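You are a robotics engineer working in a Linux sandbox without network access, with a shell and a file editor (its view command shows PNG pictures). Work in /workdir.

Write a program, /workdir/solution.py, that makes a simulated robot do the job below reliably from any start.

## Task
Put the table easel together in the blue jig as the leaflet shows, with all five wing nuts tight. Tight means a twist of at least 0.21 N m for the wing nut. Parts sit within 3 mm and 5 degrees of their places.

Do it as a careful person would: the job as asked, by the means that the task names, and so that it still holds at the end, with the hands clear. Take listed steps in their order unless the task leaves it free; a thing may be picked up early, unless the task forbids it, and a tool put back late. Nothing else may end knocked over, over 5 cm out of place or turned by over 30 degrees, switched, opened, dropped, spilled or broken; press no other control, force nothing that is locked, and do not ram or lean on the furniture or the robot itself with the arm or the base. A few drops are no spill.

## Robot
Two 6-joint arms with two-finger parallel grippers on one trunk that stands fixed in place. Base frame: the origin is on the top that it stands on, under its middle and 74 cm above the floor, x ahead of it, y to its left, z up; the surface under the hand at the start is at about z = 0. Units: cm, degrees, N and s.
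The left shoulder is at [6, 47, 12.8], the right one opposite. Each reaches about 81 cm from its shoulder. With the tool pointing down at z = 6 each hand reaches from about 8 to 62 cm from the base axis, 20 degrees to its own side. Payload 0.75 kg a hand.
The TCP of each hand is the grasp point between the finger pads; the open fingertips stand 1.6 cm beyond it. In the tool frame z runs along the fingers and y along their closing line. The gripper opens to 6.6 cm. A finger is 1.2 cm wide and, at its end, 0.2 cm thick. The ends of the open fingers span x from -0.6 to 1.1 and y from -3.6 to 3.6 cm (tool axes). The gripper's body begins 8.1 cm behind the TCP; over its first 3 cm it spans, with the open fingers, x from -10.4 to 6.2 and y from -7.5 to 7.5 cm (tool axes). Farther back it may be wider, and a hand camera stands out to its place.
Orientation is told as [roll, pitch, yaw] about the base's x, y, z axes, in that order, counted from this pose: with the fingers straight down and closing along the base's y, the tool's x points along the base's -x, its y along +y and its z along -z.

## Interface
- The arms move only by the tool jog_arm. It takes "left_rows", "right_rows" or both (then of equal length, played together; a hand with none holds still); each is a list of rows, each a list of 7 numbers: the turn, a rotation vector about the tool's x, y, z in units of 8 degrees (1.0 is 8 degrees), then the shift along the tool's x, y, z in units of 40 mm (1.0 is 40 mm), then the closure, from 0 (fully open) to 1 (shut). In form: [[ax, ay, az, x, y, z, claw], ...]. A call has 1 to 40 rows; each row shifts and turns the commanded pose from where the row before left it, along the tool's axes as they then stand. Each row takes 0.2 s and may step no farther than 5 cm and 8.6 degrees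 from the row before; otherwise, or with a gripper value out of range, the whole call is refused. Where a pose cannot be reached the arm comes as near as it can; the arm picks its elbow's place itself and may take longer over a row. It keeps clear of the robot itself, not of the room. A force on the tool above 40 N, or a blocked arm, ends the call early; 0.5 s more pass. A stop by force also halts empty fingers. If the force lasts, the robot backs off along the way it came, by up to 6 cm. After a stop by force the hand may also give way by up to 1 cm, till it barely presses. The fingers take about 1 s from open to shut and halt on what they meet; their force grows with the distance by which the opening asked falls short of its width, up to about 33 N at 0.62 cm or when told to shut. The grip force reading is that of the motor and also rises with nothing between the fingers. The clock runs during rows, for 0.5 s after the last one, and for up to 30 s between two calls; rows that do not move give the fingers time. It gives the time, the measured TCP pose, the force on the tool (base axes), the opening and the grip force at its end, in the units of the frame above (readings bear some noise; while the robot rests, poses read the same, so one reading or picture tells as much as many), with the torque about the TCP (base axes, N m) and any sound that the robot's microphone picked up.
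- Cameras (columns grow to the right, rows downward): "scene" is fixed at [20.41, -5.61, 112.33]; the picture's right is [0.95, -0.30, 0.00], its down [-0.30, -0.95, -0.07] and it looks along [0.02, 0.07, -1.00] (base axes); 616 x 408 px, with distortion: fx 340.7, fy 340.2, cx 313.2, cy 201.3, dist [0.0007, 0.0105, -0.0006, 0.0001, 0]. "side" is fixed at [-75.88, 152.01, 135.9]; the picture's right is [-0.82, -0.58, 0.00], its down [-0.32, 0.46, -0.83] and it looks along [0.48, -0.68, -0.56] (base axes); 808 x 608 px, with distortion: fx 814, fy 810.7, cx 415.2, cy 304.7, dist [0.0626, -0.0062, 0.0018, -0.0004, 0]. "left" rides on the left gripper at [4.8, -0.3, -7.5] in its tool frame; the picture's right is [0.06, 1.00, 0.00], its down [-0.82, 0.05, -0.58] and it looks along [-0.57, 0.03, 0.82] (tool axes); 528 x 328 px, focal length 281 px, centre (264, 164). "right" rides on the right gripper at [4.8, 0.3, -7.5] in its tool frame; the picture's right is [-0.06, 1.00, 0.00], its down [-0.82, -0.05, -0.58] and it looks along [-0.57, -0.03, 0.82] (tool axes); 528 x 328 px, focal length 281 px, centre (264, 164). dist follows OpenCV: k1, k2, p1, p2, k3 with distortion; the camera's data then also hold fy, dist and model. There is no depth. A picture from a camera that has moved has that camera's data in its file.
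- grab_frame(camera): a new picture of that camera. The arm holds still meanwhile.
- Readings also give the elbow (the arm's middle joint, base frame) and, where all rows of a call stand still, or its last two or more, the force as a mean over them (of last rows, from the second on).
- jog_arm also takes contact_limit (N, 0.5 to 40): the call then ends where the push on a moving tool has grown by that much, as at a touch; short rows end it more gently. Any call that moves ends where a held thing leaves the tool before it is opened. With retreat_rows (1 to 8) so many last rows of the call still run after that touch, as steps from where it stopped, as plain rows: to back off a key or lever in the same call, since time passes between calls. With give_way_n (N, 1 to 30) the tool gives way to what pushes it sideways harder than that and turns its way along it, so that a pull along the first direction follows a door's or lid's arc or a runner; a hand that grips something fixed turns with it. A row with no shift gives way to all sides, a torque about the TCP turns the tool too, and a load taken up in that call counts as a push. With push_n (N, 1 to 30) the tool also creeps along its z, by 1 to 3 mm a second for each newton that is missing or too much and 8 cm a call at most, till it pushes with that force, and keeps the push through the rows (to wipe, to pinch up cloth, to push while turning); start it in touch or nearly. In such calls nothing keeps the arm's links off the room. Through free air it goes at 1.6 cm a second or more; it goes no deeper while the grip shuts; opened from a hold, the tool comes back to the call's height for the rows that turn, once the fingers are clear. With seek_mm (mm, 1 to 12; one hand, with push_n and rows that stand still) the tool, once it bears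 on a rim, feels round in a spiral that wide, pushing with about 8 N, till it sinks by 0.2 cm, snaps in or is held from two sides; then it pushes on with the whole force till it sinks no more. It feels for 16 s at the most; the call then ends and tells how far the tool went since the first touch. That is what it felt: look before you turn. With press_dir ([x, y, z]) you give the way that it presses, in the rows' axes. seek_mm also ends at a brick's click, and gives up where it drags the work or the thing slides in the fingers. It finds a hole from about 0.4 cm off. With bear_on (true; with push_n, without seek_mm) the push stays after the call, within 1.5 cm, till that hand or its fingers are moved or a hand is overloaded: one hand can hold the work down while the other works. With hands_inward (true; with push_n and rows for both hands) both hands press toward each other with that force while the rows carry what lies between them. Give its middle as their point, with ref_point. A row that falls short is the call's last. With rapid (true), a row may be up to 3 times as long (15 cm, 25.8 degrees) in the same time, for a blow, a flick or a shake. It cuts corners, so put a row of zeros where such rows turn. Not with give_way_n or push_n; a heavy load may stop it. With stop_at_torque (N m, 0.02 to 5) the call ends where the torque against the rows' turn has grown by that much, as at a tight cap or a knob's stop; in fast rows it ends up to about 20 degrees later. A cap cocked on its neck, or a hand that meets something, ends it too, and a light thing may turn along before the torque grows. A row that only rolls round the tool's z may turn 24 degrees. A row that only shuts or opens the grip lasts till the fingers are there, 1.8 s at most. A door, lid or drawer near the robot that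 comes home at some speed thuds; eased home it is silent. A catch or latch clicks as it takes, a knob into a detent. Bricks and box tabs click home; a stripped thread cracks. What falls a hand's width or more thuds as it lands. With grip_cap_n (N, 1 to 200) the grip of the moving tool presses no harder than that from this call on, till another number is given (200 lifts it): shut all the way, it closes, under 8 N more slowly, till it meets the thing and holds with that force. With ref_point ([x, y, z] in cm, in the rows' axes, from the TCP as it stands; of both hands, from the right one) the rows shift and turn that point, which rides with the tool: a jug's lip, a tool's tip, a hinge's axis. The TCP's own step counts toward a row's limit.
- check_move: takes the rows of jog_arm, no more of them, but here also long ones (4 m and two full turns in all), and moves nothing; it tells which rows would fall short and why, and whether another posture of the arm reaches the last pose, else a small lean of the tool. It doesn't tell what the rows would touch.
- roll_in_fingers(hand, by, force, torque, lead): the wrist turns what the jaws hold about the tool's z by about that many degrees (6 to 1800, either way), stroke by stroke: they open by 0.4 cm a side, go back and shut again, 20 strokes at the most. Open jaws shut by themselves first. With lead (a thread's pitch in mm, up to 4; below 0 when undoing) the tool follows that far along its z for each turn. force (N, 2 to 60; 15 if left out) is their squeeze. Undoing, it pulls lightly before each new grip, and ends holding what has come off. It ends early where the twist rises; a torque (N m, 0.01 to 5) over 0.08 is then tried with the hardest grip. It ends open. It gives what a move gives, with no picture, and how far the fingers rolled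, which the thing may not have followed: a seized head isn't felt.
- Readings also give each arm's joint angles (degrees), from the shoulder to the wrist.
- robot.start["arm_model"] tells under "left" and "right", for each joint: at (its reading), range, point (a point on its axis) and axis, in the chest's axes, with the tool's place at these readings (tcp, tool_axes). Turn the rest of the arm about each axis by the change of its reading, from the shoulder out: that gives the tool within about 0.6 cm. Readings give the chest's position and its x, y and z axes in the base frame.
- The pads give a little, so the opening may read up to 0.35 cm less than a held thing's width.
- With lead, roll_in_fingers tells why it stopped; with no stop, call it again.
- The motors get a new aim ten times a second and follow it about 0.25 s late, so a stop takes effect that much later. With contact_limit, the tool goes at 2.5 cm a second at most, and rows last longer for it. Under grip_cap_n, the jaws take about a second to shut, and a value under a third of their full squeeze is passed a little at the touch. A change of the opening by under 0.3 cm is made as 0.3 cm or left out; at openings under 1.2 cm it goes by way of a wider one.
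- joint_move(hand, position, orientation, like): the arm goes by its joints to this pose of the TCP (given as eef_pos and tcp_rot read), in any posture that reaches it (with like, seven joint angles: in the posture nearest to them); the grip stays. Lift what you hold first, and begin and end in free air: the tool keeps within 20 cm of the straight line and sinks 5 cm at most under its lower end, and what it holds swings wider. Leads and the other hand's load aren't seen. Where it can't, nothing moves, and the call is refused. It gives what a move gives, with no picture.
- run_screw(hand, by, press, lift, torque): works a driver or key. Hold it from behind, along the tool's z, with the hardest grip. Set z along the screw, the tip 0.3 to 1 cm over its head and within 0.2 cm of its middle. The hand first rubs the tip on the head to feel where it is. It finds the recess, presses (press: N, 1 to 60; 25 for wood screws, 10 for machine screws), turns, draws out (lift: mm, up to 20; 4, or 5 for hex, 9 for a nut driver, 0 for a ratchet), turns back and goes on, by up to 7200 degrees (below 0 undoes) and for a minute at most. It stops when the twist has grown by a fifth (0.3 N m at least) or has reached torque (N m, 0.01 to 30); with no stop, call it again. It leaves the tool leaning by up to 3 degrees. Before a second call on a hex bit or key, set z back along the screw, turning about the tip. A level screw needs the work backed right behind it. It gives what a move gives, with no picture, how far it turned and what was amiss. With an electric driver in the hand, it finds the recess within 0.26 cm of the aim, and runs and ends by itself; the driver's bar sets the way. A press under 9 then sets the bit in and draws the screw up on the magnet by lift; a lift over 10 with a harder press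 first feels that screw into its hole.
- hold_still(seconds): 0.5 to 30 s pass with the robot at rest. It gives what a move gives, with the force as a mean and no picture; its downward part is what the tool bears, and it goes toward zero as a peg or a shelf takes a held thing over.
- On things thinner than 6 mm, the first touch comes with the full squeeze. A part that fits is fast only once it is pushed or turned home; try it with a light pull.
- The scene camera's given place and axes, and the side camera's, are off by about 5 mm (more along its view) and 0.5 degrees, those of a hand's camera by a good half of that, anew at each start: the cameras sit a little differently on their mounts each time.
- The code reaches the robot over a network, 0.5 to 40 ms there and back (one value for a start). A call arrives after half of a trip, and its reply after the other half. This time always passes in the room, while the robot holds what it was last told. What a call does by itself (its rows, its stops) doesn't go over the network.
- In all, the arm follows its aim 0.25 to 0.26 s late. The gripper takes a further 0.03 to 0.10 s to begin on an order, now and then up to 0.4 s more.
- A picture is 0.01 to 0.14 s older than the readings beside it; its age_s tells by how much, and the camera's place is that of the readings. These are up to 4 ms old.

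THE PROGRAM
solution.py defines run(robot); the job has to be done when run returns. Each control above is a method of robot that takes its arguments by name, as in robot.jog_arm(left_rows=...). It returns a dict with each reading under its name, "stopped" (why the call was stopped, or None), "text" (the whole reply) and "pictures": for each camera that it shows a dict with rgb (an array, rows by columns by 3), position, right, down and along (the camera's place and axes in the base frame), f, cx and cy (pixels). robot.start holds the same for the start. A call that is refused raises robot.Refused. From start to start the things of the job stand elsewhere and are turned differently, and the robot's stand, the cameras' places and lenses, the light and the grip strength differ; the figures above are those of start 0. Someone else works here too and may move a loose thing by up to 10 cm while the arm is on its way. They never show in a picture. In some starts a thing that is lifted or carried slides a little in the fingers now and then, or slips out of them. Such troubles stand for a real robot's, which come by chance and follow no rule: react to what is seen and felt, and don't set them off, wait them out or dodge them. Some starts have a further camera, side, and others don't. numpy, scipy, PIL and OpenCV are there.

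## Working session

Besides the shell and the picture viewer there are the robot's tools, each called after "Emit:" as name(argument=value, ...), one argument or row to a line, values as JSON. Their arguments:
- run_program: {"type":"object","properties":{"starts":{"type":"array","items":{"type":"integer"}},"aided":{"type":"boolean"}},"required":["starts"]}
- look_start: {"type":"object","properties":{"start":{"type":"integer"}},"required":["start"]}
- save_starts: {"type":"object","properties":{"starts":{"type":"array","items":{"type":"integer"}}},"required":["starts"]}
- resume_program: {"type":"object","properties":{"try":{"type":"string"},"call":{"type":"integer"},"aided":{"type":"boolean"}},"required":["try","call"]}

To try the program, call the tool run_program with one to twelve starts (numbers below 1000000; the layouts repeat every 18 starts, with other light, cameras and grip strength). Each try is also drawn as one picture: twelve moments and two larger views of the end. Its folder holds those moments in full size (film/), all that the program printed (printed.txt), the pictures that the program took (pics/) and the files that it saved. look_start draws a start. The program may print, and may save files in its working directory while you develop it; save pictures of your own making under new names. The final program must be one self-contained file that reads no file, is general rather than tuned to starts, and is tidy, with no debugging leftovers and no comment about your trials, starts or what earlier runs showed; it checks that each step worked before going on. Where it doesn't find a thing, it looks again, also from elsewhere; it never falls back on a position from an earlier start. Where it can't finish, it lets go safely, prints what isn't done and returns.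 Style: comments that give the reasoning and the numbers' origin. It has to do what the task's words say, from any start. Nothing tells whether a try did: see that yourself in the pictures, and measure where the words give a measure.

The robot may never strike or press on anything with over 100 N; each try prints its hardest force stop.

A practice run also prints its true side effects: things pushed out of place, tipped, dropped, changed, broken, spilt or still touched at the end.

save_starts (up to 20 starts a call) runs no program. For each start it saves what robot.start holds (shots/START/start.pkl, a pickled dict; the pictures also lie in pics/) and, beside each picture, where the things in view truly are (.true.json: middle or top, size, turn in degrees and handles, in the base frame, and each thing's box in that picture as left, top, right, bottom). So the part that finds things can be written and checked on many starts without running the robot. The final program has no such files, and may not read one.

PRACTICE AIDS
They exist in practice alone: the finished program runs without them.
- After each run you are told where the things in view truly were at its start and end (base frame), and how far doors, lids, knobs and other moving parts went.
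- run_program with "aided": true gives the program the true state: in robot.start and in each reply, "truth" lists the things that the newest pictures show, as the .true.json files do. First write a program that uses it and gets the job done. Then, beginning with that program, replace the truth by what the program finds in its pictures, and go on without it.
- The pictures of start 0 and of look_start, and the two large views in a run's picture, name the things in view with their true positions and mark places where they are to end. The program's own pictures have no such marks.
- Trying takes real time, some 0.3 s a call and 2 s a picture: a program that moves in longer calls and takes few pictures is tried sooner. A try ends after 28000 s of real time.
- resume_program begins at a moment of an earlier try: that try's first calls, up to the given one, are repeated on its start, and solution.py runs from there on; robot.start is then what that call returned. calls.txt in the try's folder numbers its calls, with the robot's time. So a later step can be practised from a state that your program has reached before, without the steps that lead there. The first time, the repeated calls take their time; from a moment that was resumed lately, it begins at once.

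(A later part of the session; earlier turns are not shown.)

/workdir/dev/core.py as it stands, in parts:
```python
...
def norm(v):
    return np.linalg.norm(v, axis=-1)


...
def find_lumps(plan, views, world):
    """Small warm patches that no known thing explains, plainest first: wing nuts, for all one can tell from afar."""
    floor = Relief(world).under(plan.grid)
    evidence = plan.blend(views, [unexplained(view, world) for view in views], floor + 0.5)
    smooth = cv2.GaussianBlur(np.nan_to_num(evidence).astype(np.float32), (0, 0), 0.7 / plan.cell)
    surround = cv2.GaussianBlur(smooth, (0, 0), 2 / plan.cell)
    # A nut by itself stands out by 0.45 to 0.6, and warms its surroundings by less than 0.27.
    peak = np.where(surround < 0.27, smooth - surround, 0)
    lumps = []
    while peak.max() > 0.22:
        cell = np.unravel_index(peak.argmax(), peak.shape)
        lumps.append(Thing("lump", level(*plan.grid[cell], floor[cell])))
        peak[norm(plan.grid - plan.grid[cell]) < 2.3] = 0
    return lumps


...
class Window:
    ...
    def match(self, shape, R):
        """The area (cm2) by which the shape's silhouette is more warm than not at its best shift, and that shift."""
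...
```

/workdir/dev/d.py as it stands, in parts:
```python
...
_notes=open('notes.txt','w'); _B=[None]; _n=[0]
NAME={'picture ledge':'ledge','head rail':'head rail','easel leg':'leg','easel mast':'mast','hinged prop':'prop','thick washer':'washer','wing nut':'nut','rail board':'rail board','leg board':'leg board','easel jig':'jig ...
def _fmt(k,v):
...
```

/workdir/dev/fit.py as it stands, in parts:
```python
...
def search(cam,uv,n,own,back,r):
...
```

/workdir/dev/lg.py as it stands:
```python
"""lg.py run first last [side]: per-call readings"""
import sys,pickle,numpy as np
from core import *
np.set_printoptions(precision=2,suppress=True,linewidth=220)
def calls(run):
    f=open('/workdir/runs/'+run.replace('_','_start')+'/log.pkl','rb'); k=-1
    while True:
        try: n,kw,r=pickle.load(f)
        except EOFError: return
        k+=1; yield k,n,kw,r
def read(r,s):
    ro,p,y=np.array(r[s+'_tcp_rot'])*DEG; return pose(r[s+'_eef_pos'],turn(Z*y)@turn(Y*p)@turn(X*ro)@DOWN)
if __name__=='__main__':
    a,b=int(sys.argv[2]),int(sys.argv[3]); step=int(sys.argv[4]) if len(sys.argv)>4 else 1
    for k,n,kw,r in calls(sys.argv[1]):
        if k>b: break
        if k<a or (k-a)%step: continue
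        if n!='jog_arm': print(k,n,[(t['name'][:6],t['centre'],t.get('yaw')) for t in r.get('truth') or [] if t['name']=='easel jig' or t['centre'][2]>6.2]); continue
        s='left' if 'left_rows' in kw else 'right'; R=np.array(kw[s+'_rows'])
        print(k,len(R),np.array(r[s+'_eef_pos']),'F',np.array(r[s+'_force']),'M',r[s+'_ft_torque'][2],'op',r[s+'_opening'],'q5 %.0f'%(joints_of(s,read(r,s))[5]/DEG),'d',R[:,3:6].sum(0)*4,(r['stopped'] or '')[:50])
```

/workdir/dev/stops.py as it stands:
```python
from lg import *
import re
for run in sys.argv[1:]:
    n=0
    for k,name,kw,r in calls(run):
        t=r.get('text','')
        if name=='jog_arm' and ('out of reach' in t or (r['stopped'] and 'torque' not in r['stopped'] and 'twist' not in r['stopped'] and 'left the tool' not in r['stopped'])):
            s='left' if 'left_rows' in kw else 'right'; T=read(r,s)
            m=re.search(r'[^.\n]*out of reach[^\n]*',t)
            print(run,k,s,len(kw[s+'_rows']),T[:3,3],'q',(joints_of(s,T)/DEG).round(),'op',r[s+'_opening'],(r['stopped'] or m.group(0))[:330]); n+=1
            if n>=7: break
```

```bash
cd /workdir/dev && cat > lg6.py <<'EOF'
"""lg6.py run name first last: truth history"""
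from lg import *
last=None
for k,n,kw,r in calls(sys.argv[1]):
    if not int(sys.argv[3])<=k<=int(sys.argv[4]): continue
    t=[(t['centre'],t.get('yaw'),t.get('tilt'),{a:b for a,b in t.items() if a not in('name','centre','yaw','tilt','size','box','handles','top','seen_in')} if k<0 else '') for t in r.get('truth') or [] if t['name'] in sys.argv[2].split(',')]
    if t and t!=last: print(k,t); last=t
EOF
python lg6.py 035_204 "prop leg,hinged prop" 430 1700 | cut -c1-200; cd ..; for k in ledge "head rail" leg mast prop washer nut; do echo "$k: $(for n in 198 199 200 202 204 205 206 207 210 213 214 215; do echo -n "$(grep -c "lowered $k " runs/035_start$n/notes.txt) "; done)"; done; grep -h "lowered prop" runs/035_start*/notes.txt | cut -c1-150
```

```text
430 [([36.8, 20.0, 1.7], -84.0, 20, ''), ([24.7, 18.8, 1.3], None, None, '')]
449 [([36.8, 20.1, 1.6], -83.0, 11, ''), ([24.8, 18.7, 1.4], None, None, '')]
450 [([36.7, 20.5, 3.6], -83.0, 12, ''), ([24.6, 19.1, 3.4], None, None, '')]
451 [([38.4, -1.4, 10.4], -90.0, 1, ''), ([26.3, -1.4, 10.4], None, None, '')]
453 [([38.3, -1.6, 9.9], -90.0, 1, ''), ([26.2, -1.7, 9.9], None, None, '')]
454 [([38.2, -1.6, 9.6], -90.0, 1, ''), ([26.1, -1.6, 9.6], None, None, '')]
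455 [([38.2, -1.6, 9.3], -90.0, 1, ''), ([26.0, -1.6, 9.3], None, None, '')]
456 [([38.1, -1.7, 9.3], -90.0, 1, ''), ([25.9, -1.7, 9.3], None, None, '')]
457 [([38.1, -1.7, 9.1], -90.0, 1, ''), ([25.9, -1.7, 9.1], None, None, '')]
459 [([38.0, -1.6, 8.2], -90.0, 1, ''), ([25.9, -1.6, 8.2], None, None, '')]
461 [([38.1, -1.6, 7.9], -90.0, 1, ''), ([25.9, -1.6, 7.8], None, None, '')]
462 [([38.1, -1.6, 7.9], -90.0, 1, ''), ([25.9, -1.6, 7.7], None, None, '')]
463 [([38.1, -1.6, 7.9], -90.0, 1, ''), ([26.0, -1.6, 7.7], None, None, '')]
464 [([38.1, -1.6, 7.8], -90.0, 1, ''), ([26.0, -1.6, 7.7], None, None, '')]
467 [([38.1, -1.7, 7.9], -90.0, 2, ''), ([26.0, -1.7, 7.7], None, None, '')]
468 [([38.1, -1.7, 7.8], -90.0, 2, ''), ([26.0, -1.7, 7.6], None, None, '')]
469 [([38.1, -1.7, 7.8], -90.0, 2, ''), ([26.0, -1.8, 7.4], None, None, '')]
470 [([38.1, -1.7, 7.8], -90.0, 3, ''), ([26.0, -1.8, 7.2], None, None, '')]
471 [([38.2, -1.7, 7.8], -90.0, 4, ''), ([26.0, -1.9, 7.0], None, None, '')]
472 [([38.2, -1.8, 7.8], -90.0, 4, ''), ([26.0, -1.9, 7.0], None, None, '')]
474 [([38.1, -1.6, 10.6], -90.0, 4, ''), ([25.9, -1.7, 9.9], None, None, '')]
476 [([37.9, -1.7, 11.0], -90.0, 3, ''), ([25.7, -1.7, 10.5], None, None, '')]
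477 [([38.1, -1.7, 10.9], -90.0, 3, ''), ([25.9, -1.7, 10.4], None, None, '')]
478 [([38.1, -1.6, 10.6], -90.0, 3, ''), ([26.0, -1.6, 10.1], None, None, '')]
479 [([38.1, -1.6, 10.1], -90.0, 2, ''), ([25.9, -1.6, 9.8], None, None, '')]
480 [([38.1, -1.6, 10.0], -90.0, 2, ''), ([25.9, -1.6, 9.7], None, None, '')]
481 [([38.1, -1.7, 9.8], -90.0, 2, ''), ([26.0, -1.6, 9.5], None, None, '')]
482 [([38.2, -1.7, 9.8], -90.0, 2, ''), ([26.0, -1.7, 9.4], None, None, '')]
483 [([38.1, -1.6, 9.4], -90.0, 2, ''), ([26.0, -1.6, 9.1], None, None, '')]
484 [([38.1, -1.7, 9.4], -90.0, 2, ''), ([26.0, -1.7, 9.1], None, None, '')]
485 [([38.1, -1.6, 9.2], -90.0, 2, ''), ([26.0, -1.6, 8.9], None, None, '')]
487 [([38.1, -1.7, 9.1], -90.0, 2, ''), ([26.0, -1.6, 8.7], None, None, '')]
488 [([38.1, -1.6, 8.8], -90.0, 2, ''), ([26.0, -1.6, 8.4], None, None, '')]
489 [([38.1, -1.7, 8.8], -90.0, 2, ''), ([26.0, -1.6, 8.4], None, None, '')]
490 [([38.1, -1.6, 8.5], -90.0, 2, ''), ([26.0, -1.6, 8.1], None, None, '')]
491 [([38.0, -1.5, 8.0], -90.0, 2, ''), ([25.9, -1.5, 7.7], None, None, '')]
492 [([38.1, -1.5, 8.0], -90.0, 2, ''), ([25.9, -1.5, 7.7], None, None, '')]
493 [([38.1, -1.6, 7.9], -90.0, 2, ''), ([26.0, -1.5, 7.6], None, None, '')]
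494 [([38.1, -1.6, 7.9], -90.0, 2, ''), ([26.0, -1.6, 7.6], None, None, '')]
495 [([38.1, -1.6, 7.9], -90.0, 2, ''), ([26.0, -1.6, 7.5], None, None, '')]
496 [([38.2, -1.7, 7.8], -90.0, 2, ''), ([26.0, -1.7, 7.5], None, None, '')]
497 [([38.2, -1.8, 7.8], -90.0, 3, ''), ([26.1, -1.8, 7.3], None, None, '')]
498 [([38.2, -1.8, 7.8], -90.0, 3, ''), ([26.1, -1.8, 7.2], None, None, '')]
499 [([38.2, -1.8, 7.8], -90.0, 4, ''), ([26.1, -1.8, 7.0], None, None, '')]
500 [([38.2, -1.8, 7.7], -90.0, 8, ''), ([26.1, -1.8, 6.9], None, None, '')]
501 [([38.1, -1.6, 10.3], -90.0, 7, ''), ([26.0, -1.6, 9.7], None, None, '')]
503 [([38.1, -1.8, 10.6], -90.0, 7, ''), ([26.0, -1.8, 10.0], None, None, '')]
504 [([38.3, -1.7, 10.1], -90.0, 6, ''), ([26.2, -1.7, 9.8], None, None, '')]
506 [([38.3, -1.7, 9.9], -90.0, 6, ''), ([26.2, -1.7, 9.6], None, None, '')]
507 [([38.3, -1.7, 9.9], -90.0, 6, ''), ([26.1, -1.7, 9.6], None, None, '')]
508 [([38.2, -1.6, 9.6], -90.0, 6, ''), ([26.1, -1.6, 9.3], None, None, '')]
509 [([38.1, -1.5, 9.3], -90.0, 6, ''), ([26.0, -1.5, 9.0], None, None, '')]
510 [([38.2, -1.6, 9.3], -90.0, 6, ''), ([26.0, -1.6, 9.0], None, None, '')]
511 [([38.1, -1.6, 9.1], -90.0, 6, ''), ([26.0, -1.6, 8.8], None, None, '')]
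514 [([38.1, -1.6, 8.8], -90.0, 6, ''), ([26.0, -1.6, 8.6], None, None, '')]
515 [([38.2, -1.7, 8.5], -90.0, 6, ''), ([26.0, -1.7, 8.3], None, None, '')]
516 [([38.3, -1.7, 8.5], -90.0, 6, ''), ([26.1, -1.7, 8.3], None, None, '')]
517 [([38.4, -1.7, 8.5], -90.0, 6, ''), ([26.2, -1.6, 8.3], None, None, '')]
519 [([38.5, -1.8, 8.4], -90.0, 6, ''), ([26.3, -1.7, 8.2], None, None, '')]
520 [([38.5, -1.8, 8.4], -90.0, 6, ''), ([26.3, -1.7, 8.1], None, None, '')]
521 [([38.4, -1.7, 8.2], -90.0, 6, ''), ([26.3, -1.7, 8.0], None, None, '')]
522 [([38.4, -1.7, 8.0], -90.0, 5, ''), ([26.2, -1.7, 7.8], None, None, '')]
523 [([38.4, -1.7, 7.8], -90.0, 5, ''), ([26.2, -1.7, 7.6], None, None, '')]
524 [([38.4, -1.7, 7.7], -90.0, 5, ''), ([26.2, -1.7, 7.5], None, None, '')]
525 [([38.4, -1.6, 7.5], -90.0, 5, ''), ([26.2, -1.7, 7.3], None, None, '')]
526 [([38.4, -1.6, 7.3], -90.0, 5, ''), ([26.3, -1.7, 7.0], None, None, '')]
527 [([38.4, -1.7, 7.2], -90.0, 6, ''), ([26.3, -1.7, 6.9], None, None, '')]
528 [([38.4, -1.7, 7.0], -90.0, 6, ''), ([26.3, -1.7, 6.8], None, None, '')]
529 [([38.5, -1.7, 6.9], -90.0, 5, ''), ([26.3, -1.7, 6.7], None, None, '')]
530 [([38.5, -1.7, 6.7], -90.0, 5, ''), ([26.3, -1.7, 6.6], None, None, '')]
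531 [([38.5, -1.6, 6.6], -90.0, 5, ''), ([26.3, -1.7, 6.6], None, None, '')]
564 [([38.5, -1.7, 6.6], -90.0, 5, ''), ([26.3, -1.7, 6.6], None, None, '')]
565 [([38.3, -1.9, 8.1], -90.0, 4, ''), ([26.1, -1.9, 8.3], None, None, '')]
566 [([38.6, -1.7, 9.6], -90.0, 3, ''), ([26.5, -1.8, 9.9], None, None, '')]
568 [([38.7, -1.6, 9.6], -90.0, 3, ''), ([26.5, -1.7, 9.9], None, None, '')]
569 [([38.7, -1.6, 9.2], -90.0, 3, ''), ([26.5, -1.6, 9.5], None, None, '')]
570 [([38.7, -1.6, 9.0], -90.0, 3, ''), ([26.5, -1.7, 9.3], None, None, '')]
571 [([38.7, -1.6, 8.9], -90.0, 3, ''), ([26.5, -1.7, 9.1], None, None, '')]
572 [([38.7, -1.7, 8.7], -90.0, 3, ''), ([26.5, -1.6, 9.0], None, None, '')]
574 [([38.6, -1.7, 8.3], -90.0, 3, ''), ([26.5, -1.7, 8.6], None, None, '')]
575 [([38.6, -1.7, 8.2], -90.0, 3, ''), ([26.5, -1.7, 8.5], None, None, '')]
576 [([38.6, -1.7, 7.8], -90.0, 3, ''), ([26.5, -1.7, 8.1], None, None, '')]
577 [([38.7, -1.6, 7.8], -90.0, 4, ''), ([26.6, -1.7, 8.0], None, None, '')]
578 [([38.7, -1.7, 7.8], -90.0, 4, ''), ([26.5, -1.7, 8.0], None, None, '')]
579 [([38.7, -1.7, 7.8], -90.0, 4, ''), ([26.5, -1.8, 8.0], None, None, '')]
581 [([38.7, -1.7, 7.9], -90.0, 4, ''), ([26.5, -1.7, 8.0], None, None, '')]
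582 [([38.7, -1.6, 7.9], -90.0, 4, ''), ([26.5, -1.7, 8.0], None, None, '')]
583 [([38.7, -1.7, 7.8], -90.0, 4, ''), ([26.5, -1.7, 7.9], None, None, '')]
584 [([38.7, -1.7, 7.8], -90.0, 5, ''), ([26.5, -1.7, 7.8], None, None, '')]
585 [([38.6, -1.7, 7.8], -90.0, 5, ''), ([26.5, -1.7, 7.8], None, None, '')]
586 [([38.6, -1.7, 7.8], -90.0, 6, ''), ([26.5, -1.7, 7.6], None, None, '')]
587 [([38.6, -1.6, 7.8], -90.0, 6, ''), ([26.5, -1.6, 7.5], None, None, '')]
588 [([38.6, -1.6, 7.8], -90.0, 7, ''), ([26.5, -1.6, 7.3], None, None, '')]
589 [([38.6, -1.6, 7.8], -90.0, 8, ''), ([26.5, -1.6, 7.1], None, None, '')]
590 [([38.6, -1.6, 7.8], -90.0, 8, ''), ([26.5, -1.5, 7.0], None, None, '')]
592 [([38.4, -1.8, 10.0], -90.0, 8, ''), ([26.3, -1.8, 9.3], None, None, '')]
594 [([38.3, -1.5, 10.3], -90.0, 7, ''), ([26.1, -1.6, 9.9], None, None, '')]
595 [([38.4, -1.6, 10.5], -90.0, 6, ''), ([26.3, -1.6, 10.3], None, None, '')]
596 [([38.5, -1.5, 10.5], -90.0, 6, ''), ([26.3, -1.6, 10.3], None, None, '')]
597 [([38.5, -1.7, 10.1], -90.0, 5, ''), ([26.4, -1.7, 9.9], None, None, '')]
598 [([38.6, -1.6, 10.1], -90.0, 5, ''), ([26.4, -1.6, 9.9], None, None, '')]
599 [([38.6, -1.6, 9.8], -90.0, 5, ''), ([26.4, -1.6, 9.7], None, None, '')]
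600 [([38.6, -1.6, 9.8], -90.0, 5, ''), ([26.4, -1.7, 9.6], None, None, '')]
601 [([38.5, -1.7, 9.5], -90.0, 5, ''), ([26.3, -1.8, 9.4], None, None, '')]
602 [([38.5, -1.7, 9.5], -90.0, 5, ''), ([26.3, -1.8, 9.3], None, None, '')]
603 [([38.5, -1.7, 9.4], -90.0, 5, ''), ([26.4, -1.7, 9.2], None, None, '')]
604 [([38.5, -1.7, 9.2], -90.0, 5, ''), ([26.4, -1.7, 9.1], None, None, '')]
605 [([38.4, -1.6, 9.0], -90.0, 5, ''), ([26.2, -1.6, 8.9], None, None, '')]
607 [([38.4, -1.6, 8.9], -90.0, 5, ''), ([26.2, -1.7, 8.8], None, None, '')]
608 [([38.4, -1.6, 8.5], -90.0, 5, ''), ([26.2, -1.6, 8.5], None, None, '')]
609 [([38.4, -1.6, 8.4], -90.0, 5, ''), ([26.2, -1.7, 8.4], None, None, '')]
610 [([38.4, -1.6, 8.3], -90.0, 5, ''), ([26.2, -1.7, 8.3], None, None, '')]
611 [([38.4, -1.6, 8.1], -90.0, 5, ''), ([26.2, -1.7, 8.1], None, None, '')]
612 [([38.4, -1.7, 8.0], -90.0, 5, ''), ([26.2, -1.7, 8.0], None, None, '')]
613 [([38.4, -1.7, 7.9], -90.0, 5, ''), ([26.2, -1.7, 7.9], None, None, '')]
614 [([38.4, -1.7, 7.8], -90.0, 5, ''), ([26.2, -1.7, 7.7], None, None, '')]
615 [([38.4, -1.7, 7.7], -90.0, 5, ''), ([26.2, -1.7, 7.6], None, None, '')]
616 [([38.4, -1.7, 7.6], -90.0, 5, ''), ([26.2, -1.7, 7.5], None, None, '')]
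617 [([38.4, -1.7, 7.4], -90.0, 5, ''), ([26.2, -1.7, 7.3], None, None, '')]
618 [([38.4, -1.7, 7.1], -90.0, 5, ''), ([26.2, -1.7, 7.1], None, None, '')]
619 [([38.4, -1.7, 6.9], -90.0, 5, ''), ([26.2, -1.7, 6.8], None, None, '')]
620 [([38.4, -1.7, 6.6], -90.0, 5, ''), ([26.2, -1.7, 6.6], None, None, '')]
623 [([38.4, -1.6, 6.6], -90.0, 5, ''), ([26.2, -1.7, 6.6], None, None, '')]
624 [([38.4, -1.6, 6.6], -89.0, 5, ''), ([26.2, -1.8, 6.6], None, None, '')]
629 [([38.4, -1.6, 6.6], -89.0, 5, '')]
653 [([38.4, -1.6, 6.6], -89.0, 5, ''), ([26.2, -1.8, 6.6], None, None, '')]
675 [([38.4, -1.7, 6.5], -90.0, 1, ''), ([26.3, -1.8, 7.2], None, None, '')]
676 [([38.4, -1.6, 6.5], -90.0, 0, ''), ([26.3, -1.7, 7.4], None, None, '')]
678 [([38.4, -1.5, 6.6], -89.0, 5, ''), ([26.3, -1.6, 6.6], None, None, '')]
679 [([38.4, -1.6, 6.6], -90.0, 5, ''), ([26.2, -1.7, 6.6], None, None, '')]
684 [([38.4, -1.6, 6.6], -90.0, 5, '')]
708 [([38.4, -1.6, 6.6], -90.0, 5, ''), ([26.2, -1.7, 6.6], None, None, '')]
808 [([38.4, -1.6, 6.6], -90.0, 5, ''), ([26.2, -1.6, 6.6], None, None, '')]
821 [([38.5, -1.6, 6.6], -90.0, 4, ''), ([26.3, -1.6, 6.6], None, None, '')]
822 [([38.4, -1.6, 6.6], -90.0, 5, ''), ([26.3, -1.6, 6.6], None, None, '')]
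824 [([38.4, -1.6, 6.6], -90.0, 4, ''), ([26.3, -1.6, 6.6], None, None, '')]
826 [([38.4, -1.6, 6.6], -90.0, 5, ''), ([26.3, -1.6, 6.6], None, None, '')]
828 [([38.4, -1.6, 6.6], -90.0, 4, ''), ([26.3, -1.6, 6.6], None, None, '')]
829 [([38.4, -1.6, 6.6], -90.0, 5, ''), ([26.3, -1.6, 6.6], None, None, '')]
830 [([38.4, -1.6, 6.6], -90.0, 4, ''), ([26.3, -1.6, 6.6], None, None, '')]
831 [([38.4, -1.6, 6.6], -90.0, 4, ''), ([26.3, -1.5, 6.6], None, None, '')]
832 [([38.4, -1.6, 6.6], -90.0, 5, ''), ([26.3, -1.5, 6.6], None, None, '')]
834 [([38.5, -1.6, 6.6], -90.0, 4, ''), ([26.3, -1.5, 6.6], None, None, '')]
836 [([38.4, -1.6, 6.6], -90.0, 5, ''), ([26.3, -1.5, 6.6], None, None, '')]
837 [([38.4, -1.6, 6.6], -90.0, 4, ''), ([26.3, -1.5, 6.6], None, None, '')]
838 [([38.5, -1.6, 6.6], -90.0, 4, ''), ([26.3, -1.5, 6.6], None, None, '')]
839 [([38.4, -1.6, 6.6], -90.0, 5, ''), ([26.3, -1.5, 6.6], None, None, '')]
840 [([38.4, -1.6, 6.6], -90.0, 4, ''), ([26.3, -1.5, 6.6], None, None, '')]
841 [([38.5, -1.6, 6.6], -90.0, 4, ''), ([26.3, -1.5, 6.6], None, None, '')]
842 [([38.4, -1.6, 6.6], -90.0, 5, ''), ([26.3, -1.5, 6.6], None, None, '')]
843 [([38.4, -1.6, 6.6], -90.0, 4, ''), ([26.3, -1.5, 6.6], None, None, '')]
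844 [([38.5, -1.6, 6.6], -90.0, 4, ''), ([26.3, -1.5, 6.6], None, None, '')]
846 [([38.4, -1.6, 6.6], -90.0, 5, ''), ([26.3, -1.5, 6.6], None, None, '')]
847 [([38.4, -1.6, 6.6], -90.0, 4, ''), ([26.3, -1.5, 6.6], None, None, '')]
848 [([38.5, -1.6, 6.6], -90.0, 4, ''), ([26.3, -1.5, 6.6], None, None, '')]
849 [([38.4, -1.6, 6.6], -90.0, 5, ''), ([26.3, -1.5, 6.6], None, None, '')]
850 [([38.4, -1.6, 6.6], -90.0, 4, ''), ([26.3, -1.5, 6.6], None, None, '')]
852 [([38.4, -1.6, 6.6], -90.0, 5, ''), ([26.3, -1.5, 6.6], None, None, '')]
853 [([38.4, -1.6, 6.6], -90.0, 4, ''), ([26.3, -1.5, 6.6], None, None, '')]
854 [([38.5, -1.5, 6.6], -91.0, 5, ''), ([26.3, -1.3, 6.6], None, None, '')]
857 [([38.5, -1.5, 6.6], -91.0, 4, ''), ([26.3, -1.3, 6.6], None, None, '')]
858 [([38.4, -1.5, 6.6], -91.0, 5, ''), ([26.3, -1.3, 6.6], None, None, '')]
867 [([38.4, -1.5, 6.6], -91.0, 5, '')]
869 [([38.4, -1.5, 6.6], -91.0, 5, ''), ([26.3, -1.3, 6.6], None, None, '')]
871 [([38.4, -1.5, 6.6], -91.0, 5, '')]
888 [([38.4, -1.5, 6.6], -91.0, 5, ''), ([26.3, -1.3, 6.6], None, None, '')]
949 [([38.4, -1.5, 6.7], -91.0, 5, ''), ([26.3, -1.3, 6.6], None, None, '')]
950 [([38.4, -1.5, 6.6], -91.0, 5, ''), ([26.3, -1.3, 6.6], None, None, '')]
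953 [([38.5, -1.5, 6.6], -91.0, 4, ''), ([26.3, -1.3, 6.6], None, None, '')]
958 [([38.5, -1.5, 6.7], -91.0, 5, ''), ([26.3, -1.3, 6.6], None, None, '')]
961 [([38.5, -1.5, 6.6], -91.0, 4, ''), ([26.3, -1.3, 6.6], None, None, '')]
963 [([38.5, -1.5, 6.7], -91.0, 5, ''), ([26.4, -1.3, 6.6], None, None, '')]
964 [([38.5, -1.5, 6.6], -91.0, 4, ''), ([26.4, -1.3, 6.6], None, None, '')]
966 [([38.5, -1.5, 6.7], -91.0, 5, ''), ([26.4, -1.3, 6.6], None, None, '')]
968 [([38.5, -1.5, 6.6], -91.0, 4, ''), ([26.4, -1.3, 6.6], None, None, '')]
970 [([38.6, -1.4, 6.6], -91.0, 4, ''), ([26.4, -1.3, 6.6], None, None, '')]
976 [([38.6, -1.4, 6.7], -91.0, 5, ''), ([26.4, -1.3, 6.6], None, None, '')]
978 [([38.6, -1.4, 6.6], -91.0, 4, ''), ([26.4, -1.3, 6.6], None, None, '')]
980 [([38.6, -1.4, 6.7], -91.0, 5, ''), ([26.4, -1.3, 6.6], None, None, '')]
981 [([38.6, -1.4, 6.6], -91.0, 4, ''), ([26.4, -1.3, 6.6], None, None, '')]
986 [([38.6, -1.4, 6.6], -90.0, 4, ''), ([26.4, -1.3, 6.6], None, None, '')]
990 [([38.6, -1.4, 6.7], -90.0, 5, ''), ([26.4, -1.3, 6.6], None, None, '')]
991 [([38.6, -1.4, 6.6], -90.0, 4, ''), ([26.4, -1.3, 6.6], None, None, '')]
993 [([38.6, -1.3, 6.6], -90.0, 4, ''), ([26.5, -1.3, 6.6], None, None, '')]
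994 [([38.6, -1.3, 6.6], -90.0, 4, ''), ([26.4, -1.3, 6.6], None, None, '')]
1004 [([38.6, -1.3, 6.6], -90.0, 4, ''), ([26.4, -1.2, 6.6], None, None, '')]
1006 [([38.6, -1.3, 6.6], -90.0, 4, ''), ([26.4, -1.3, 6.6], None, None, '')]
1009 [([38.6, -1.4, 6.6], -91.0, 4, ''), ([26.4, -1.3, 6.6], None, None, '')]
1153 [([38.6, -1.4, 6.6], -91.0, 4, '')]
1155 [([38.6, -1.4, 6.6], -91.0, 4, ''), ([26.4, -1.3, 6.6], None, None, '')]
1239 [([38.6, -1.5, 6.6], -90.0, 4, ''), ([26.4, -1.4, 6.6], None, None, '')]
1240 [([38.6, -1.4, 6.6], -90.0, 4, ''), ([26.4, -1.4, 6.6], None, None, '')]
1244 [([38.6, -1.4, 6.6], -90.0, 4, ''), ([26.4, -1.3, 6.6], None, None, '')]
1245 [([38.6, -1.4, 6.6], -90.0, 4, ''), ([26.4, -1.4, 6.6], None, None, '')]
1249 [([38.6, -1.4, 6.6], -90.0, 4, ''), ([26.4, -1.3, 6.6], None, None, '')]
1253 [([38.6, -1.4, 6.6], -90.0, 4, ''), ([26.4, -1.4, 6.6], None, None, '')]
1256 [([38.5, -1.4, 6.6], -90.0, 4, ''), ([26.4, -1.4, 6.6], None, None, '')]
1260 [([38.6, -1.3, 6.6], -90.0, 4, ''), ([26.5, -1.3, 6.6], None, None, '')]
1271 [([38.6, -1.3, 6.6], -90.0, 4, ''), ([26.5, -1.3, 6.7], None, None, '')]
1273 [([38.6, -1.3, 6.6], -90.0, 3, ''), ([26.5, -1.3, 6.8], None, None, '')]
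1276 [([38.6, -1.3, 6.6], -90.0, 2, ''), ([26.5, -1.3, 7.0], None, None, '')]
1278 [([38.6, -1.3, 6.6], -90.0, 2, ''), ([26.5, -1.3, 6.9], None, None, '')]
1280 [([38.6, -1.3, 6.5], -90.0, 1, ''), ([26.5, -1.3, 7.1], None, None, '')]
1281 [([38.6, -1.3, 6.5], -90.0, 2, ''), ([26.5, -1.3, 7.1], None, None, '')]
1283 [([38.6, -1.3, 6.5], -90.0, 1, ''), ([26.5, -1.2, 7.2], None, None, '')]
1286 [([38.6, -1.3, 6.5], -90.0, 0, ''), ([26.5, -1.2, 7.3], None, None, '')]
1292 [([38.6, -1.3, 6.5], -91.0, 0, ''), ([26.5, -1.2, 7.3], None, None, '')]
1330 [([38.6, -1.3, 6.5], -91.0, 0, '')]
1344 [([38.6, -1.3, 6.5], -91.0, 0, ''), ([26.5, -1.2, 7.3], None, None, '')]
1348 [([38.6, -1.3, 6.5], -91.0, 0, '')]
1368 [([38.6, -1.3, 6.5], -91.0, 0, ''), ([26.5, -1.2, 7.3], None, None, '')]
1390 [([38.7, -1.3, 6.5], -91.0, 0, ''), ([26.5, -1.2, 7.3], None, None, '')]
1394 [([38.7, -1.3, 6.5], -90.0, 0, ''), ([26.6, -1.2, 7.3], None, None, '')]
1399 [([38.7, -1.3, 6.5], -91.0, 0, ''), ([26.5, -1.2, 7.3], None, None, '')]
1430 [([38.7, -1.3, 6.5], -91.0, 0, ''), ([26.5, -1.1, 7.3], None, None, '')]
1440 [([38.6, -1.3, 6.5], -91.0, 0, ''), ([26.5, -1.2, 7.3], None, None, '')]
1441 [([38.6, -1.3, 6.5], -91.0, 0, ''), ([26.5, -1.2, 7.2], None, None, '')]
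1442 [([38.6, -1.3, 6.5], -91.0, 0, ''), ([26.5, -1.1, 7.2], None, None, '')]
1444 [([38.7, -1.3, 6.5], -91.0, 0, ''), ([26.5, -1.1, 7.2], None, None, '')]
1520 [([38.7, -1.2, 6.5], -91.0, 0, ''), ([26.5, -0.9, 6.9], None, None, '')]
1528 [([38.7, -1.2, 6.5], -91.0, 0, ''), ([26.6, -0.9, 6.9], None, None, '')]
1537 [([38.7, -1.2, 6.5], -91.0, 0, ''), ([26.6, -0.9, 6.8], None, None, '')]
1555 [([38.7, -1.1, 6.5], -91.0, 0, ''), ([26.5, -0.9, 6.8], None, None, '')]
1569 [([38.7, -1.2, 6.5], -91.0, 0, ''), ([26.5, -0.9, 6.8], None, None, '')]
1572 [([38.7, -1.2, 6.5], -91.0, 0, ''), ([26.6, -0.9, 6.8], None, None, '')]
1579 [([38.7, -1.3, 6.5], -92.0, 0, ''), ([26.6, -0.9, 6.8], None, None, '')]
1580 [([38.7, -1.3, 6.5], -91.0, 0, ''), ([26.6, -0.9, 6.8], None, None, '')]
1582 [([38.7, -1.3, 6.5], -92.0, 0, ''), ([26.6, -0.9, 6.8], None, None, '')]
1592 [([38.7, -1.2, 6.5], -92.0, 0, ''), ([26.6, -0.9, 6.8], None, None, '')]
ledge: 2 2 1 1 1 1 1 7 1 1 1 1 
head rail: 1 1 2 1 2 1 1 4 1 2 1 2 
leg: 2 3 6 2 2 2 2 4 2 2 2 3 
mast: 6 2 2 1 1 1 2 1 1 1 1 2 
prop: 1 1 1 1 5 1 1 1 1 1 3 1 
washer: 1 1 1 1 1 1 1 1 1 1 1 1 
nut: 4 5 5 5 5 5 5 5 5 5 9 5 
[620|716s] lowered prop short=0.10 miss=-0.06,0.10,-0.10,0.48,0.07,0.07 force=6.50,-13.50,9.40 pressed=0.51
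[536|632s] lowered prop short=0.20 miss=-0.02,0.05,-0.20,0.25,-0.07,-0.03 force=5.60,-10.10,11.30 pressed=0.55
[665|747s] lowered prop short=0.33 miss=-0.12,0.12,-0.33,0.79,0.04,-0.05 force=2.70,-10.30,9.00 pressed=1.81
[443|554s] lowered prop short=0.02 miss=-0.08,-0.01,-0.02,0.62,0.14,-0.02 force=9.10,-13.60,8.30 pressed=1.00
[473|558s] lowered prop short=0.65 miss=0.01,0.15,-0.65,1.01,0.39,-0.11 force=6.20,-11.20,8.50 pressed=1.49
[500|583s] lowered prop short=0.57 miss=-0.14,0.16,-0.57,0.56,0.57,-0.15 force=3.90,-8.80,12.40 pressed=0.79
[530|610s] lowered prop short=0.08 miss=-0.08,0.04,-0.08,0.51,0.47,-0.41 force=4.20,-8.20,9.40 pressed=0.43
[591|682s] lowered prop short=0.60 miss=-0.06,-0.12,-0.60,-1.09,0.39,0.23 force=5.00,11.50,8.40 pressed=1.11
[622|710s] lowered prop short=0.11 miss=-0.01,0.00,-0.11,-0.54,0.15,-0.10 force=2.90,5.80,15.00 pressed=0.49
[532|675s] lowered prop short=0.03 miss=-0.02,0.11,-0.03,0.78,0.51,0.05 force=4.70,-17.40,9.70 pressed=1.71
[477|567s] lowered prop short=0.08 miss=-0.11,0.10,-0.08,0.34,0.04,-0.30 force=2.60,-6.60,13.70 pressed=0.72
[871|988s] lowered prop short=0.21 miss=-0.04,0.05,-0.21,0.61,0.17,0.22 force=2.50,-14.20,9.40 pressed=1.51
[435|525s] lowered prop short=0.08 miss=-0.04,-0.02,-0.08,0.03,0.03,0.18 force=5.80,-12.30,8.40 pressed=0.53
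[466|554s] lowered prop short=0.08 miss=-0.01,0.04,-0.08,0.21,0.45,-0.15 force=5.00,-10.50,10.50 pressed=0.80
[443|532s] lowered prop short=0.67 miss=0.02,0.17,-0.67,0.89,0.30,0.12 force=3.70,-13.80,8.10 pressed=1.39
[466|552s] lowered prop short=0.44 miss=-0.09,0.13,-0.44,0.19,0.79,0.24 force=3.20,-13.50,10.80 pressed=0.87
[529|625s] lowered prop short=0.04 miss=-0.16,0.05,-0.04,-0.41,0.09,-0.21 force=3.20,3.30,11.20 pressed=0.27
[550|666s] lowered prop short=0.01 miss=-0.00,0.03,-0.01,0.10,0.13,-0.07 force=6.00,-11.60,8.70 pressed=0.32
```

```bash
cd /workdir/dev && cat > lg7.py <<'EOF'
"""lg7.py run kind: truth at each 'lowered'"""
from lg import *
import re
NM={'ledge':'picture ledge','head rail':'head rail','leg':'easel leg','mast':'easel mast','prop':'hinged prop','nut':'wing nut','washer':'thick washer'}
for run,kind in zip(sys.argv[1::2],sys.argv[2::2]):
    ev={int(re.match(r'\[(\d+)',l)[1]):l for l in open('/workdir/runs/'+run.replace('_','_start')+'/notes.txt') if f'lowered {kind} ' in l}
    print('==',run,kind)
    for k,n,kw,r in calls(run):
        if k in ev:
            s='left' if 'left_rows' in kw else 'right'; p=np.array(r[s+'_eef_pos'])
            T=sorted([t for t in r['truth'] if t['name']==NM[kind]],key=lambda t:norm(np.array(t['centre'])-p))[:1]
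            J=[t for t in r['truth'] if t['name']=='easel jig']
            print(k,s[0],[(t['centre'],t['yaw'],t['tilt']) for t in T],[(t['centre'][:2],t['yaw']) for t in J],re.search(r'short.*? force',ev[k])[0][:-6])
EOF
python lg7.py 035_198 mast 035_200 leg 035_207 ledge 035_207 "head rail" 035_207 leg 035_214 nut | cut -c1-170
```

```text
== 035_198 mast
412 l [([33.5, -1.8, 7.5], -90.0, 5)] [([30.5, -1.6], -90.0)] short=1.24 miss=-0.08,0.17,-1.24,0.56,0.64,-0.08
448 l [([33.3, -1.7, 6.4], -89.0, 0)] [([30.5, -1.6], -90.0)] short=0.98 miss=-0.00,0.19,-0.98,0.57,0.34,-0.32
472 l [([33.6, -1.7, 7.5], -90.0, 5)] [([30.5, -1.6], -90.0)] short=1.19 miss=-0.01,0.06,-1.19,1.04,0.50,0.16
504 l [([33.2, -1.7, 7.5], -90.0, 5)] [([30.5, -1.6], -90.0)] short=1.17 miss=0.04,0.10,-1.18,1.37,0.73,0.05
536 l [([33.7, -1.6, 7.5], -89.0, 5)] [([30.5, -1.6], -90.0)] short=1.24 miss=-0.06,0.02,-1.24,0.46,0.31,-0.11
567 l [([33.4, -1.7, 6.3], -90.0, 4)] [([30.5, -1.6], -90.0)] short=0.30 miss=0.09,0.03,-0.30,0.74,0.67,0.25
== 035_200 leg
282 r [([33.9, -14.3, 7.4], -80.0, 0)] [([35.5, -6.6], -90.0)] short=1.89 miss=-0.11,-0.15,-1.89,-0.43,0.69,0.14
317 r [([33.8, -14.5, 5.6], -80.0, 0)] [([35.5, -6.6], -90.0)] short=0.05 miss=-0.11,-0.01,-0.05,-0.53,0.39,0.02
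386 r [([33.9, -14.3, 6.4], -80.0, 6)] [([35.5, -6.6], -90.0)] short=0.42 miss=-0.11,-0.13,-0.42,-0.43,0.18,0.02
423 r [([33.8, -14.4, 6.4], -80.0, 6)] [([35.5, -6.6], -90.0)] short=0.39 miss=-0.13,-0.10,-0.39,-0.59,0.31,0.05
462 r [([33.9, -14.4, 5.5], -80.0, 0)] [([35.5, -6.6], -90.0)] short=-0.02 miss=-0.06,-0.08,0.02,0.08,-0.00,0.14
526 l [([33.9, 1.2, 5.5], -100.0, 0)] [([35.5, -6.6], -90.0)] short=0.05 miss=-0.03,0.11,-0.05,0.40,0.63,0.05
== 035_207 ledge
123 r [([16.5, -6.5, 4.6], 90.0, 2)] [([25.5, -6.6], -90.0)] short=0.54 miss=0.02,-0.00,-0.54,-0.09,0.30,-0.17
153 r [([16.5, -7.3, 4.7], 90.0, 2)] [([25.5, -6.6], -90.0)] short=0.55 miss=-0.01,0.29,-0.55,0.26,-0.18,-0.06
183 r [([16.5, -6.5, 4.6], 90.0, 2)] [([25.5, -6.6], -90.0)] short=0.56 miss=-0.01,0.07,-0.56,0.76,-0.13,-0.08
215 r [([16.5, -7.1, 4.7], 90.0, 2)] [([25.5, -6.6], -90.0)] short=0.52 miss=-0.04,-0.20,-0.52,-0.92,0.38,-0.26
243 r [([16.5, -6.0, 4.7], 90.0, 2)] [([25.5, -6.6], -90.0)] short=0.64 miss=0.02,-0.06,-0.64,-0.64,-0.08,-0.23
273 r [([16.5, -6.4, 4.7], 90.0, 2)] [([25.5, -6.6], -90.0)] short=0.65 miss=-0.02,-0.07,-0.65,-0.53,0.38,-0.14
350 r [([16.5, -6.7, 4.2], -90.0, 0)] [([25.5, -6.6], -90.0)] short=0.13 miss=0.04,-0.14,-0.13,-0.66,0.13,-0.16
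== 035_207 head rail
403 r [([34.5, -6.5, 6.0], 90.0, 3)] [([25.5, -6.6], -90.0)] short=0.44 miss=-0.06,0.06,-0.44,-0.02,0.16,-0.09
428 r [([34.5, -6.5, 5.6], 90.0, 0)] [([25.5, -6.6], -90.0)] short=0.29 miss=-0.03,-0.06,-0.29,-0.23,0.58,-0.00
455 r [([34.5, -6.3, 6.1], 89.0, 3)] [([25.4, -6.7], -90.0)] short=0.53 miss=-0.03,-0.13,-0.53,-1.24,0.70,0.25
485 r [([34.4, -6.8, 5.6], 90.0, 0)] [([25.4, -6.7], -90.0)] short=0.21 miss=-0.03,-0.19,-0.21,-0.61,0.14,-0.13
== 035_207 leg
574 r [([23.8, -14.5, 7.4], -80.0, 0)] [([25.4, -6.7], -90.0)] short=1.99 miss=-0.01,-0.05,-1.99,-0.39,0.52,-0.27
608 r [([23.7, -14.6, 6.4], -80.0, 6)] [([25.4, -6.7], -90.0)] short=0.47 miss=0.06,-0.04,-0.47,-0.30,-0.03,-0.13
643 r [([23.7, -14.6, 6.4], -80.0, 5)] [([25.4, -6.7], -90.0)] short=0.37 miss=0.12,-0.08,-0.37,-0.17,0.28,0.06
723 l [([23.9, 1.2, 5.5], -100.0, 0)] [([25.4, -6.7], -90.0)] short=-0.06 miss=-0.10,0.02,0.06,0.50,0.13,0.04
== 035_214 nut
678 r [([26.7, -15.8, 7.6], 1.0, 2)] [([35.5, -6.6], -90.0)] short=0.07 miss=-0.09,-0.03,-0.07,0.25,0.10,-0.04
708 r [([26.8, -15.8, 7.6], 0.0, 3)] [([35.5, -6.6], -90.0)] short=0.21 miss=0.04,0.01,-0.21,-0.22,0.18,-0.09
737 r [([26.8, -16.0, 7.6], 0.0, 2)] [([35.5, -6.7], -90.0)] short=0.23 miss=0.02,-0.03,-0.23,-0.35,0.10,0.09
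764 r [([26.8, -15.9, 7.8], 1.0, 1)] [([35.5, -6.9], -89.0)] short=0.30 miss=-0.13,-0.19,-0.30,-0.08,0.32,-0.04
794 r [([26.7, -16.2, 7.6], 1.0, 1)] [([35.5, -6.9], -89.0)] short=0.10 miss=-0.04,0.02,-0.10,-0.25,0.33,-0.16
976 r [([44.7, -12.7, 7.6], 1.0, 1)] [([35.5, -6.8], -89.0)] short=0.05 miss=-0.03,0.01,-0.05,-0.24,0.49,-0.06
1098 r [([44.4, -6.9, 8.2], -104.0, 0)] [([35.5, -6.9], -90.0)] short=0.13 miss=0.04,0.03,-0.13,-0.32,0.30,0.03
1248 r [([26.4, 2.3, 7.6], 0.0, 0)] [([35.5, -6.9], -90.0)] short=-0.04 miss=0.05,0.01,0.04,-0.07,0.26,0.12
1463 r [([44.5, -0.8, 7.6], 46.0, 0)] [([35.5, -6.8], -90.0)] short=-0.02 miss=0.01,-0.04,0.02,-0.78,0.39,0.07
```

```bash
cd /workdir && echo nut; grep -h "home? nut" runs/035_start*/notes.txt | sed -E 's/.*off=([^ ]*) .*/\1/' | awk -F, '{printf "%.2f ", sqrt($1*$1+$2*$2)}'; echo; grep -h -B1 "home? nut" runs/035_start214/notes.txt | head -14 | cut -c1-130; echo slats; grep -h -E "home\? (leg|mast)" runs/035_start*/notes.txt | sed -E 's/.*home\? (.*) off=([^ ]*) tr=.*,([0-9.]*)\]y.*t([0-9]*)/\2 z\3 t\4;/' | tr '\n' ' '; echo; grep -h "measured" runs/035_start*/notes.txt | grep -v nut | sed -E 's/.*measured (.*) #.* score=([^ ]*) gap=([^ ]*) .*/\1 \2 \3/' | sort | awk '{k=$1; if(k=="head"){s=$3;g=$4}else{s=$2;g=$3}; split(g,a,","); n[k]++; if(!(k in m)||s<m[k])m[k]=s; for(i=1;i<=6;i++){q[k,i]+=a[i]*a[i]; if(a[i]*a[i]>x[k,i]*x[k,i])x[k,i]=a[i]}} END{for(k in n){printf "%s n=%d minscore=%s rms",k,n[k],m[k]; for(i=1;i<=6;i++)printf " %.2f",sqrt(q[k,i]/n[k]); printf " max"; for(i=1;i<=6;i++)printf " %.2f",x[k,i]; print ""}}'; cd dev; python stops.py 035_207 2>&1 | tail -8 | cut -c1-250
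```

```text
nut
0.09 0.07 0.06 0.06 0.05 0.01 0.04 0.03 0.07 0.12 0.04 0.06 0.09 0.07 0.05 0.05 0.05 0.06 0.01 0.04 0.07 0.05 0.05 0.08 0.06 0.06 0.05 0.07 0.05 0.03 0.03 0.04 0.07 0.03 0.04 0.05 0.09 0.15 0.04 0.04 0.01 0.01 0.06 0.05 0.11 0.07 0.03 0.10 0.01 0.17 0.20 0.19 0.27 0.08 0.07 0.11 0.01 0.01 0.06 0.02 0.06 0.02 0.05 
[679|813s] held nut 0.74/50 #78 marks=0.77 G=0.01,-0.03,-0.02,-0.08,-0.06,-1.32
[679|813s] home? nut off=-0.17,0.04,0.01 tr=[26.7,-15.8,7.6]y1.0t2
--
[709|839s] held nut 0.76/50 #83 marks=0.75 G=0.01,-0.02,0.01,-0.01,0.96,-0.20
[709|839s] home? nut off=-0.20,0.02,-0.04 tr=[26.8,-15.8,7.6]y0.0t3
--
[738|864s] held nut 0.78/50 #88 marks=0.80 G=0.01,-0.03,0.01,-0.01,0.98,-0.08
[738|864s] home? nut off=-0.19,0.03,-0.05 tr=[26.8,-16.0,7.6]y0.0t2
--
[765|886s] held nut 0.69/48 #91 marks=0.67 G=-0.01,0.01,-0.00,-0.04,-0.38,0.03
[765|886s] home? nut off=-0.17,-0.21,-0.29 tr=[26.8,-15.9,7.8]y1.0t1
--
[795|912s] held nut 0.75/51 #94 marks=0.75 G=-0.01,-0.01,0.01,-0.02,-0.27,-0.14
[795|912s] home? nut off=-0.06,0.06,-0.06 tr=[26.7,-16.2,7.6]y1.0t1
slats
0.01,-0.03,-0.04 z5.5 t0; -0.07,0.05,-0.06 z5.5 t0; 0.04,0.05,-0.53 z6.3 t4; 0.01,-0.15,-1.81 z6.4 t5; -0.09,-0.09,-0.05 z5.5 t0; -0.01,0.10,-0.10 z5.5 t0; -0.03,0.09,-0.15 z5.6 t1; 0.08,0.03,-0.16 z5.6 t0; -0.03,-0.18,-1.83 z6.4 t6; 0.05,-0.13,-1.82 z6.4 t6; -0.08,-0.06,-0.03 z5.5 t0; -0.07,0.05,-0.14 z5.5 t0; 0.09,0.04,-0.03 z5.6 t0; 0.07,-0.08,-0.89 z6.4 t5; -0.06,-0.09,0.01 z5.6 t1; 0.03,0.11,-0.07 z5.6 t0; 0.04,0.01,-0.06 z5.6 t1; -0.07,0.13,-0.14 z5.5 t0; -0.03,0.09,-0.12 z5.6 t0; -0.04,-0.09,-0.11 z5.5 t0; 0.06,-0.01,-0.09 z5.5 t0; 0.03,0.08,-0.02 z5.6 t1; 0.05,-0.09,-0.12 z5.5 t0; -0.06,0.06,-0.18 z5.6 t0; 0.01,0.06,-0.09 z5.6 t1; 0.05,-0.12,-1.76 z6.4 t6; 0.02,0.03,-0.71 z6.4 t5; -0.02,-0.01,-0.02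 z5.5 t0; -0.02,0.10,-0.08 z5.5 t0; 0.05,-0.10,-0.09 z5.5 t0; 0.05,0.08,-0.06 z5.5 t0; -0.01,-0.01,-0.10 z5.6 t0; -0.05,-0.10,-0.08 z5.6 t0; -0.00,0.06,-0.06 z5.5 t0; -0.03,0.05,-0.08 z5.5 t0; -0.06,-0.12,-0.14 z5.6 t0; -0.00,-0.02,-0.04 z5.5 t0; 0.08,0.13,-0.03 z5.6 t0; -0.04,-0.06,-0.23 z5.5 t0; -0.07,0.09,-0.04 z5.5 t0; 0.03,0.06,-0.09 z5.6 t1; 
ledge n=12 minscore=0.87 rms 0.03 0.06 0.07 0.14 0.17 0.11 max -0.05 0.09 -0.12 0.30 0.34 0.22
washer n=12 minscore=0.52 rms 0.03 0.03 0.08 0.34 0.20 0.01 max -0.05 0.08 0.25 0.50 -0.58 0.01
leg n=25 minscore=0.83 rms 0.07 0.07 0.05 0.55 0.33 0.17 max 0.11 0.11 0.12 1.19 0.96 0.47
prop n=28 minscore=0.77 rms 0.07 0.06 0.27 0.35 0.92 3.45 max -0.22 -0.18 1.29 -0.61 -3.78 13.56
mast n=12 minscore=0.92 rms 0.05 0.05 0.08 0.22 0.24 0.15 max 0.08 -0.07 0.12 -0.39 0.46 -0.32
head n=12 minscore=0.73 rms 0.05 0.03 0.08 0.16 0.63 0.09 max 0.08 0.07 0.14 -0.31 -0.84 0.22
035_207 1151 right 2 [ 23.78 -42.46   2.75] q [  18.  -17.   60.   -4.   48. -134.] op 4.35 stopped in row 2 (right hand): the force on the tool passed its limit at 41 N (the readings are from after the stop); the commanded pose is now the measured o
```

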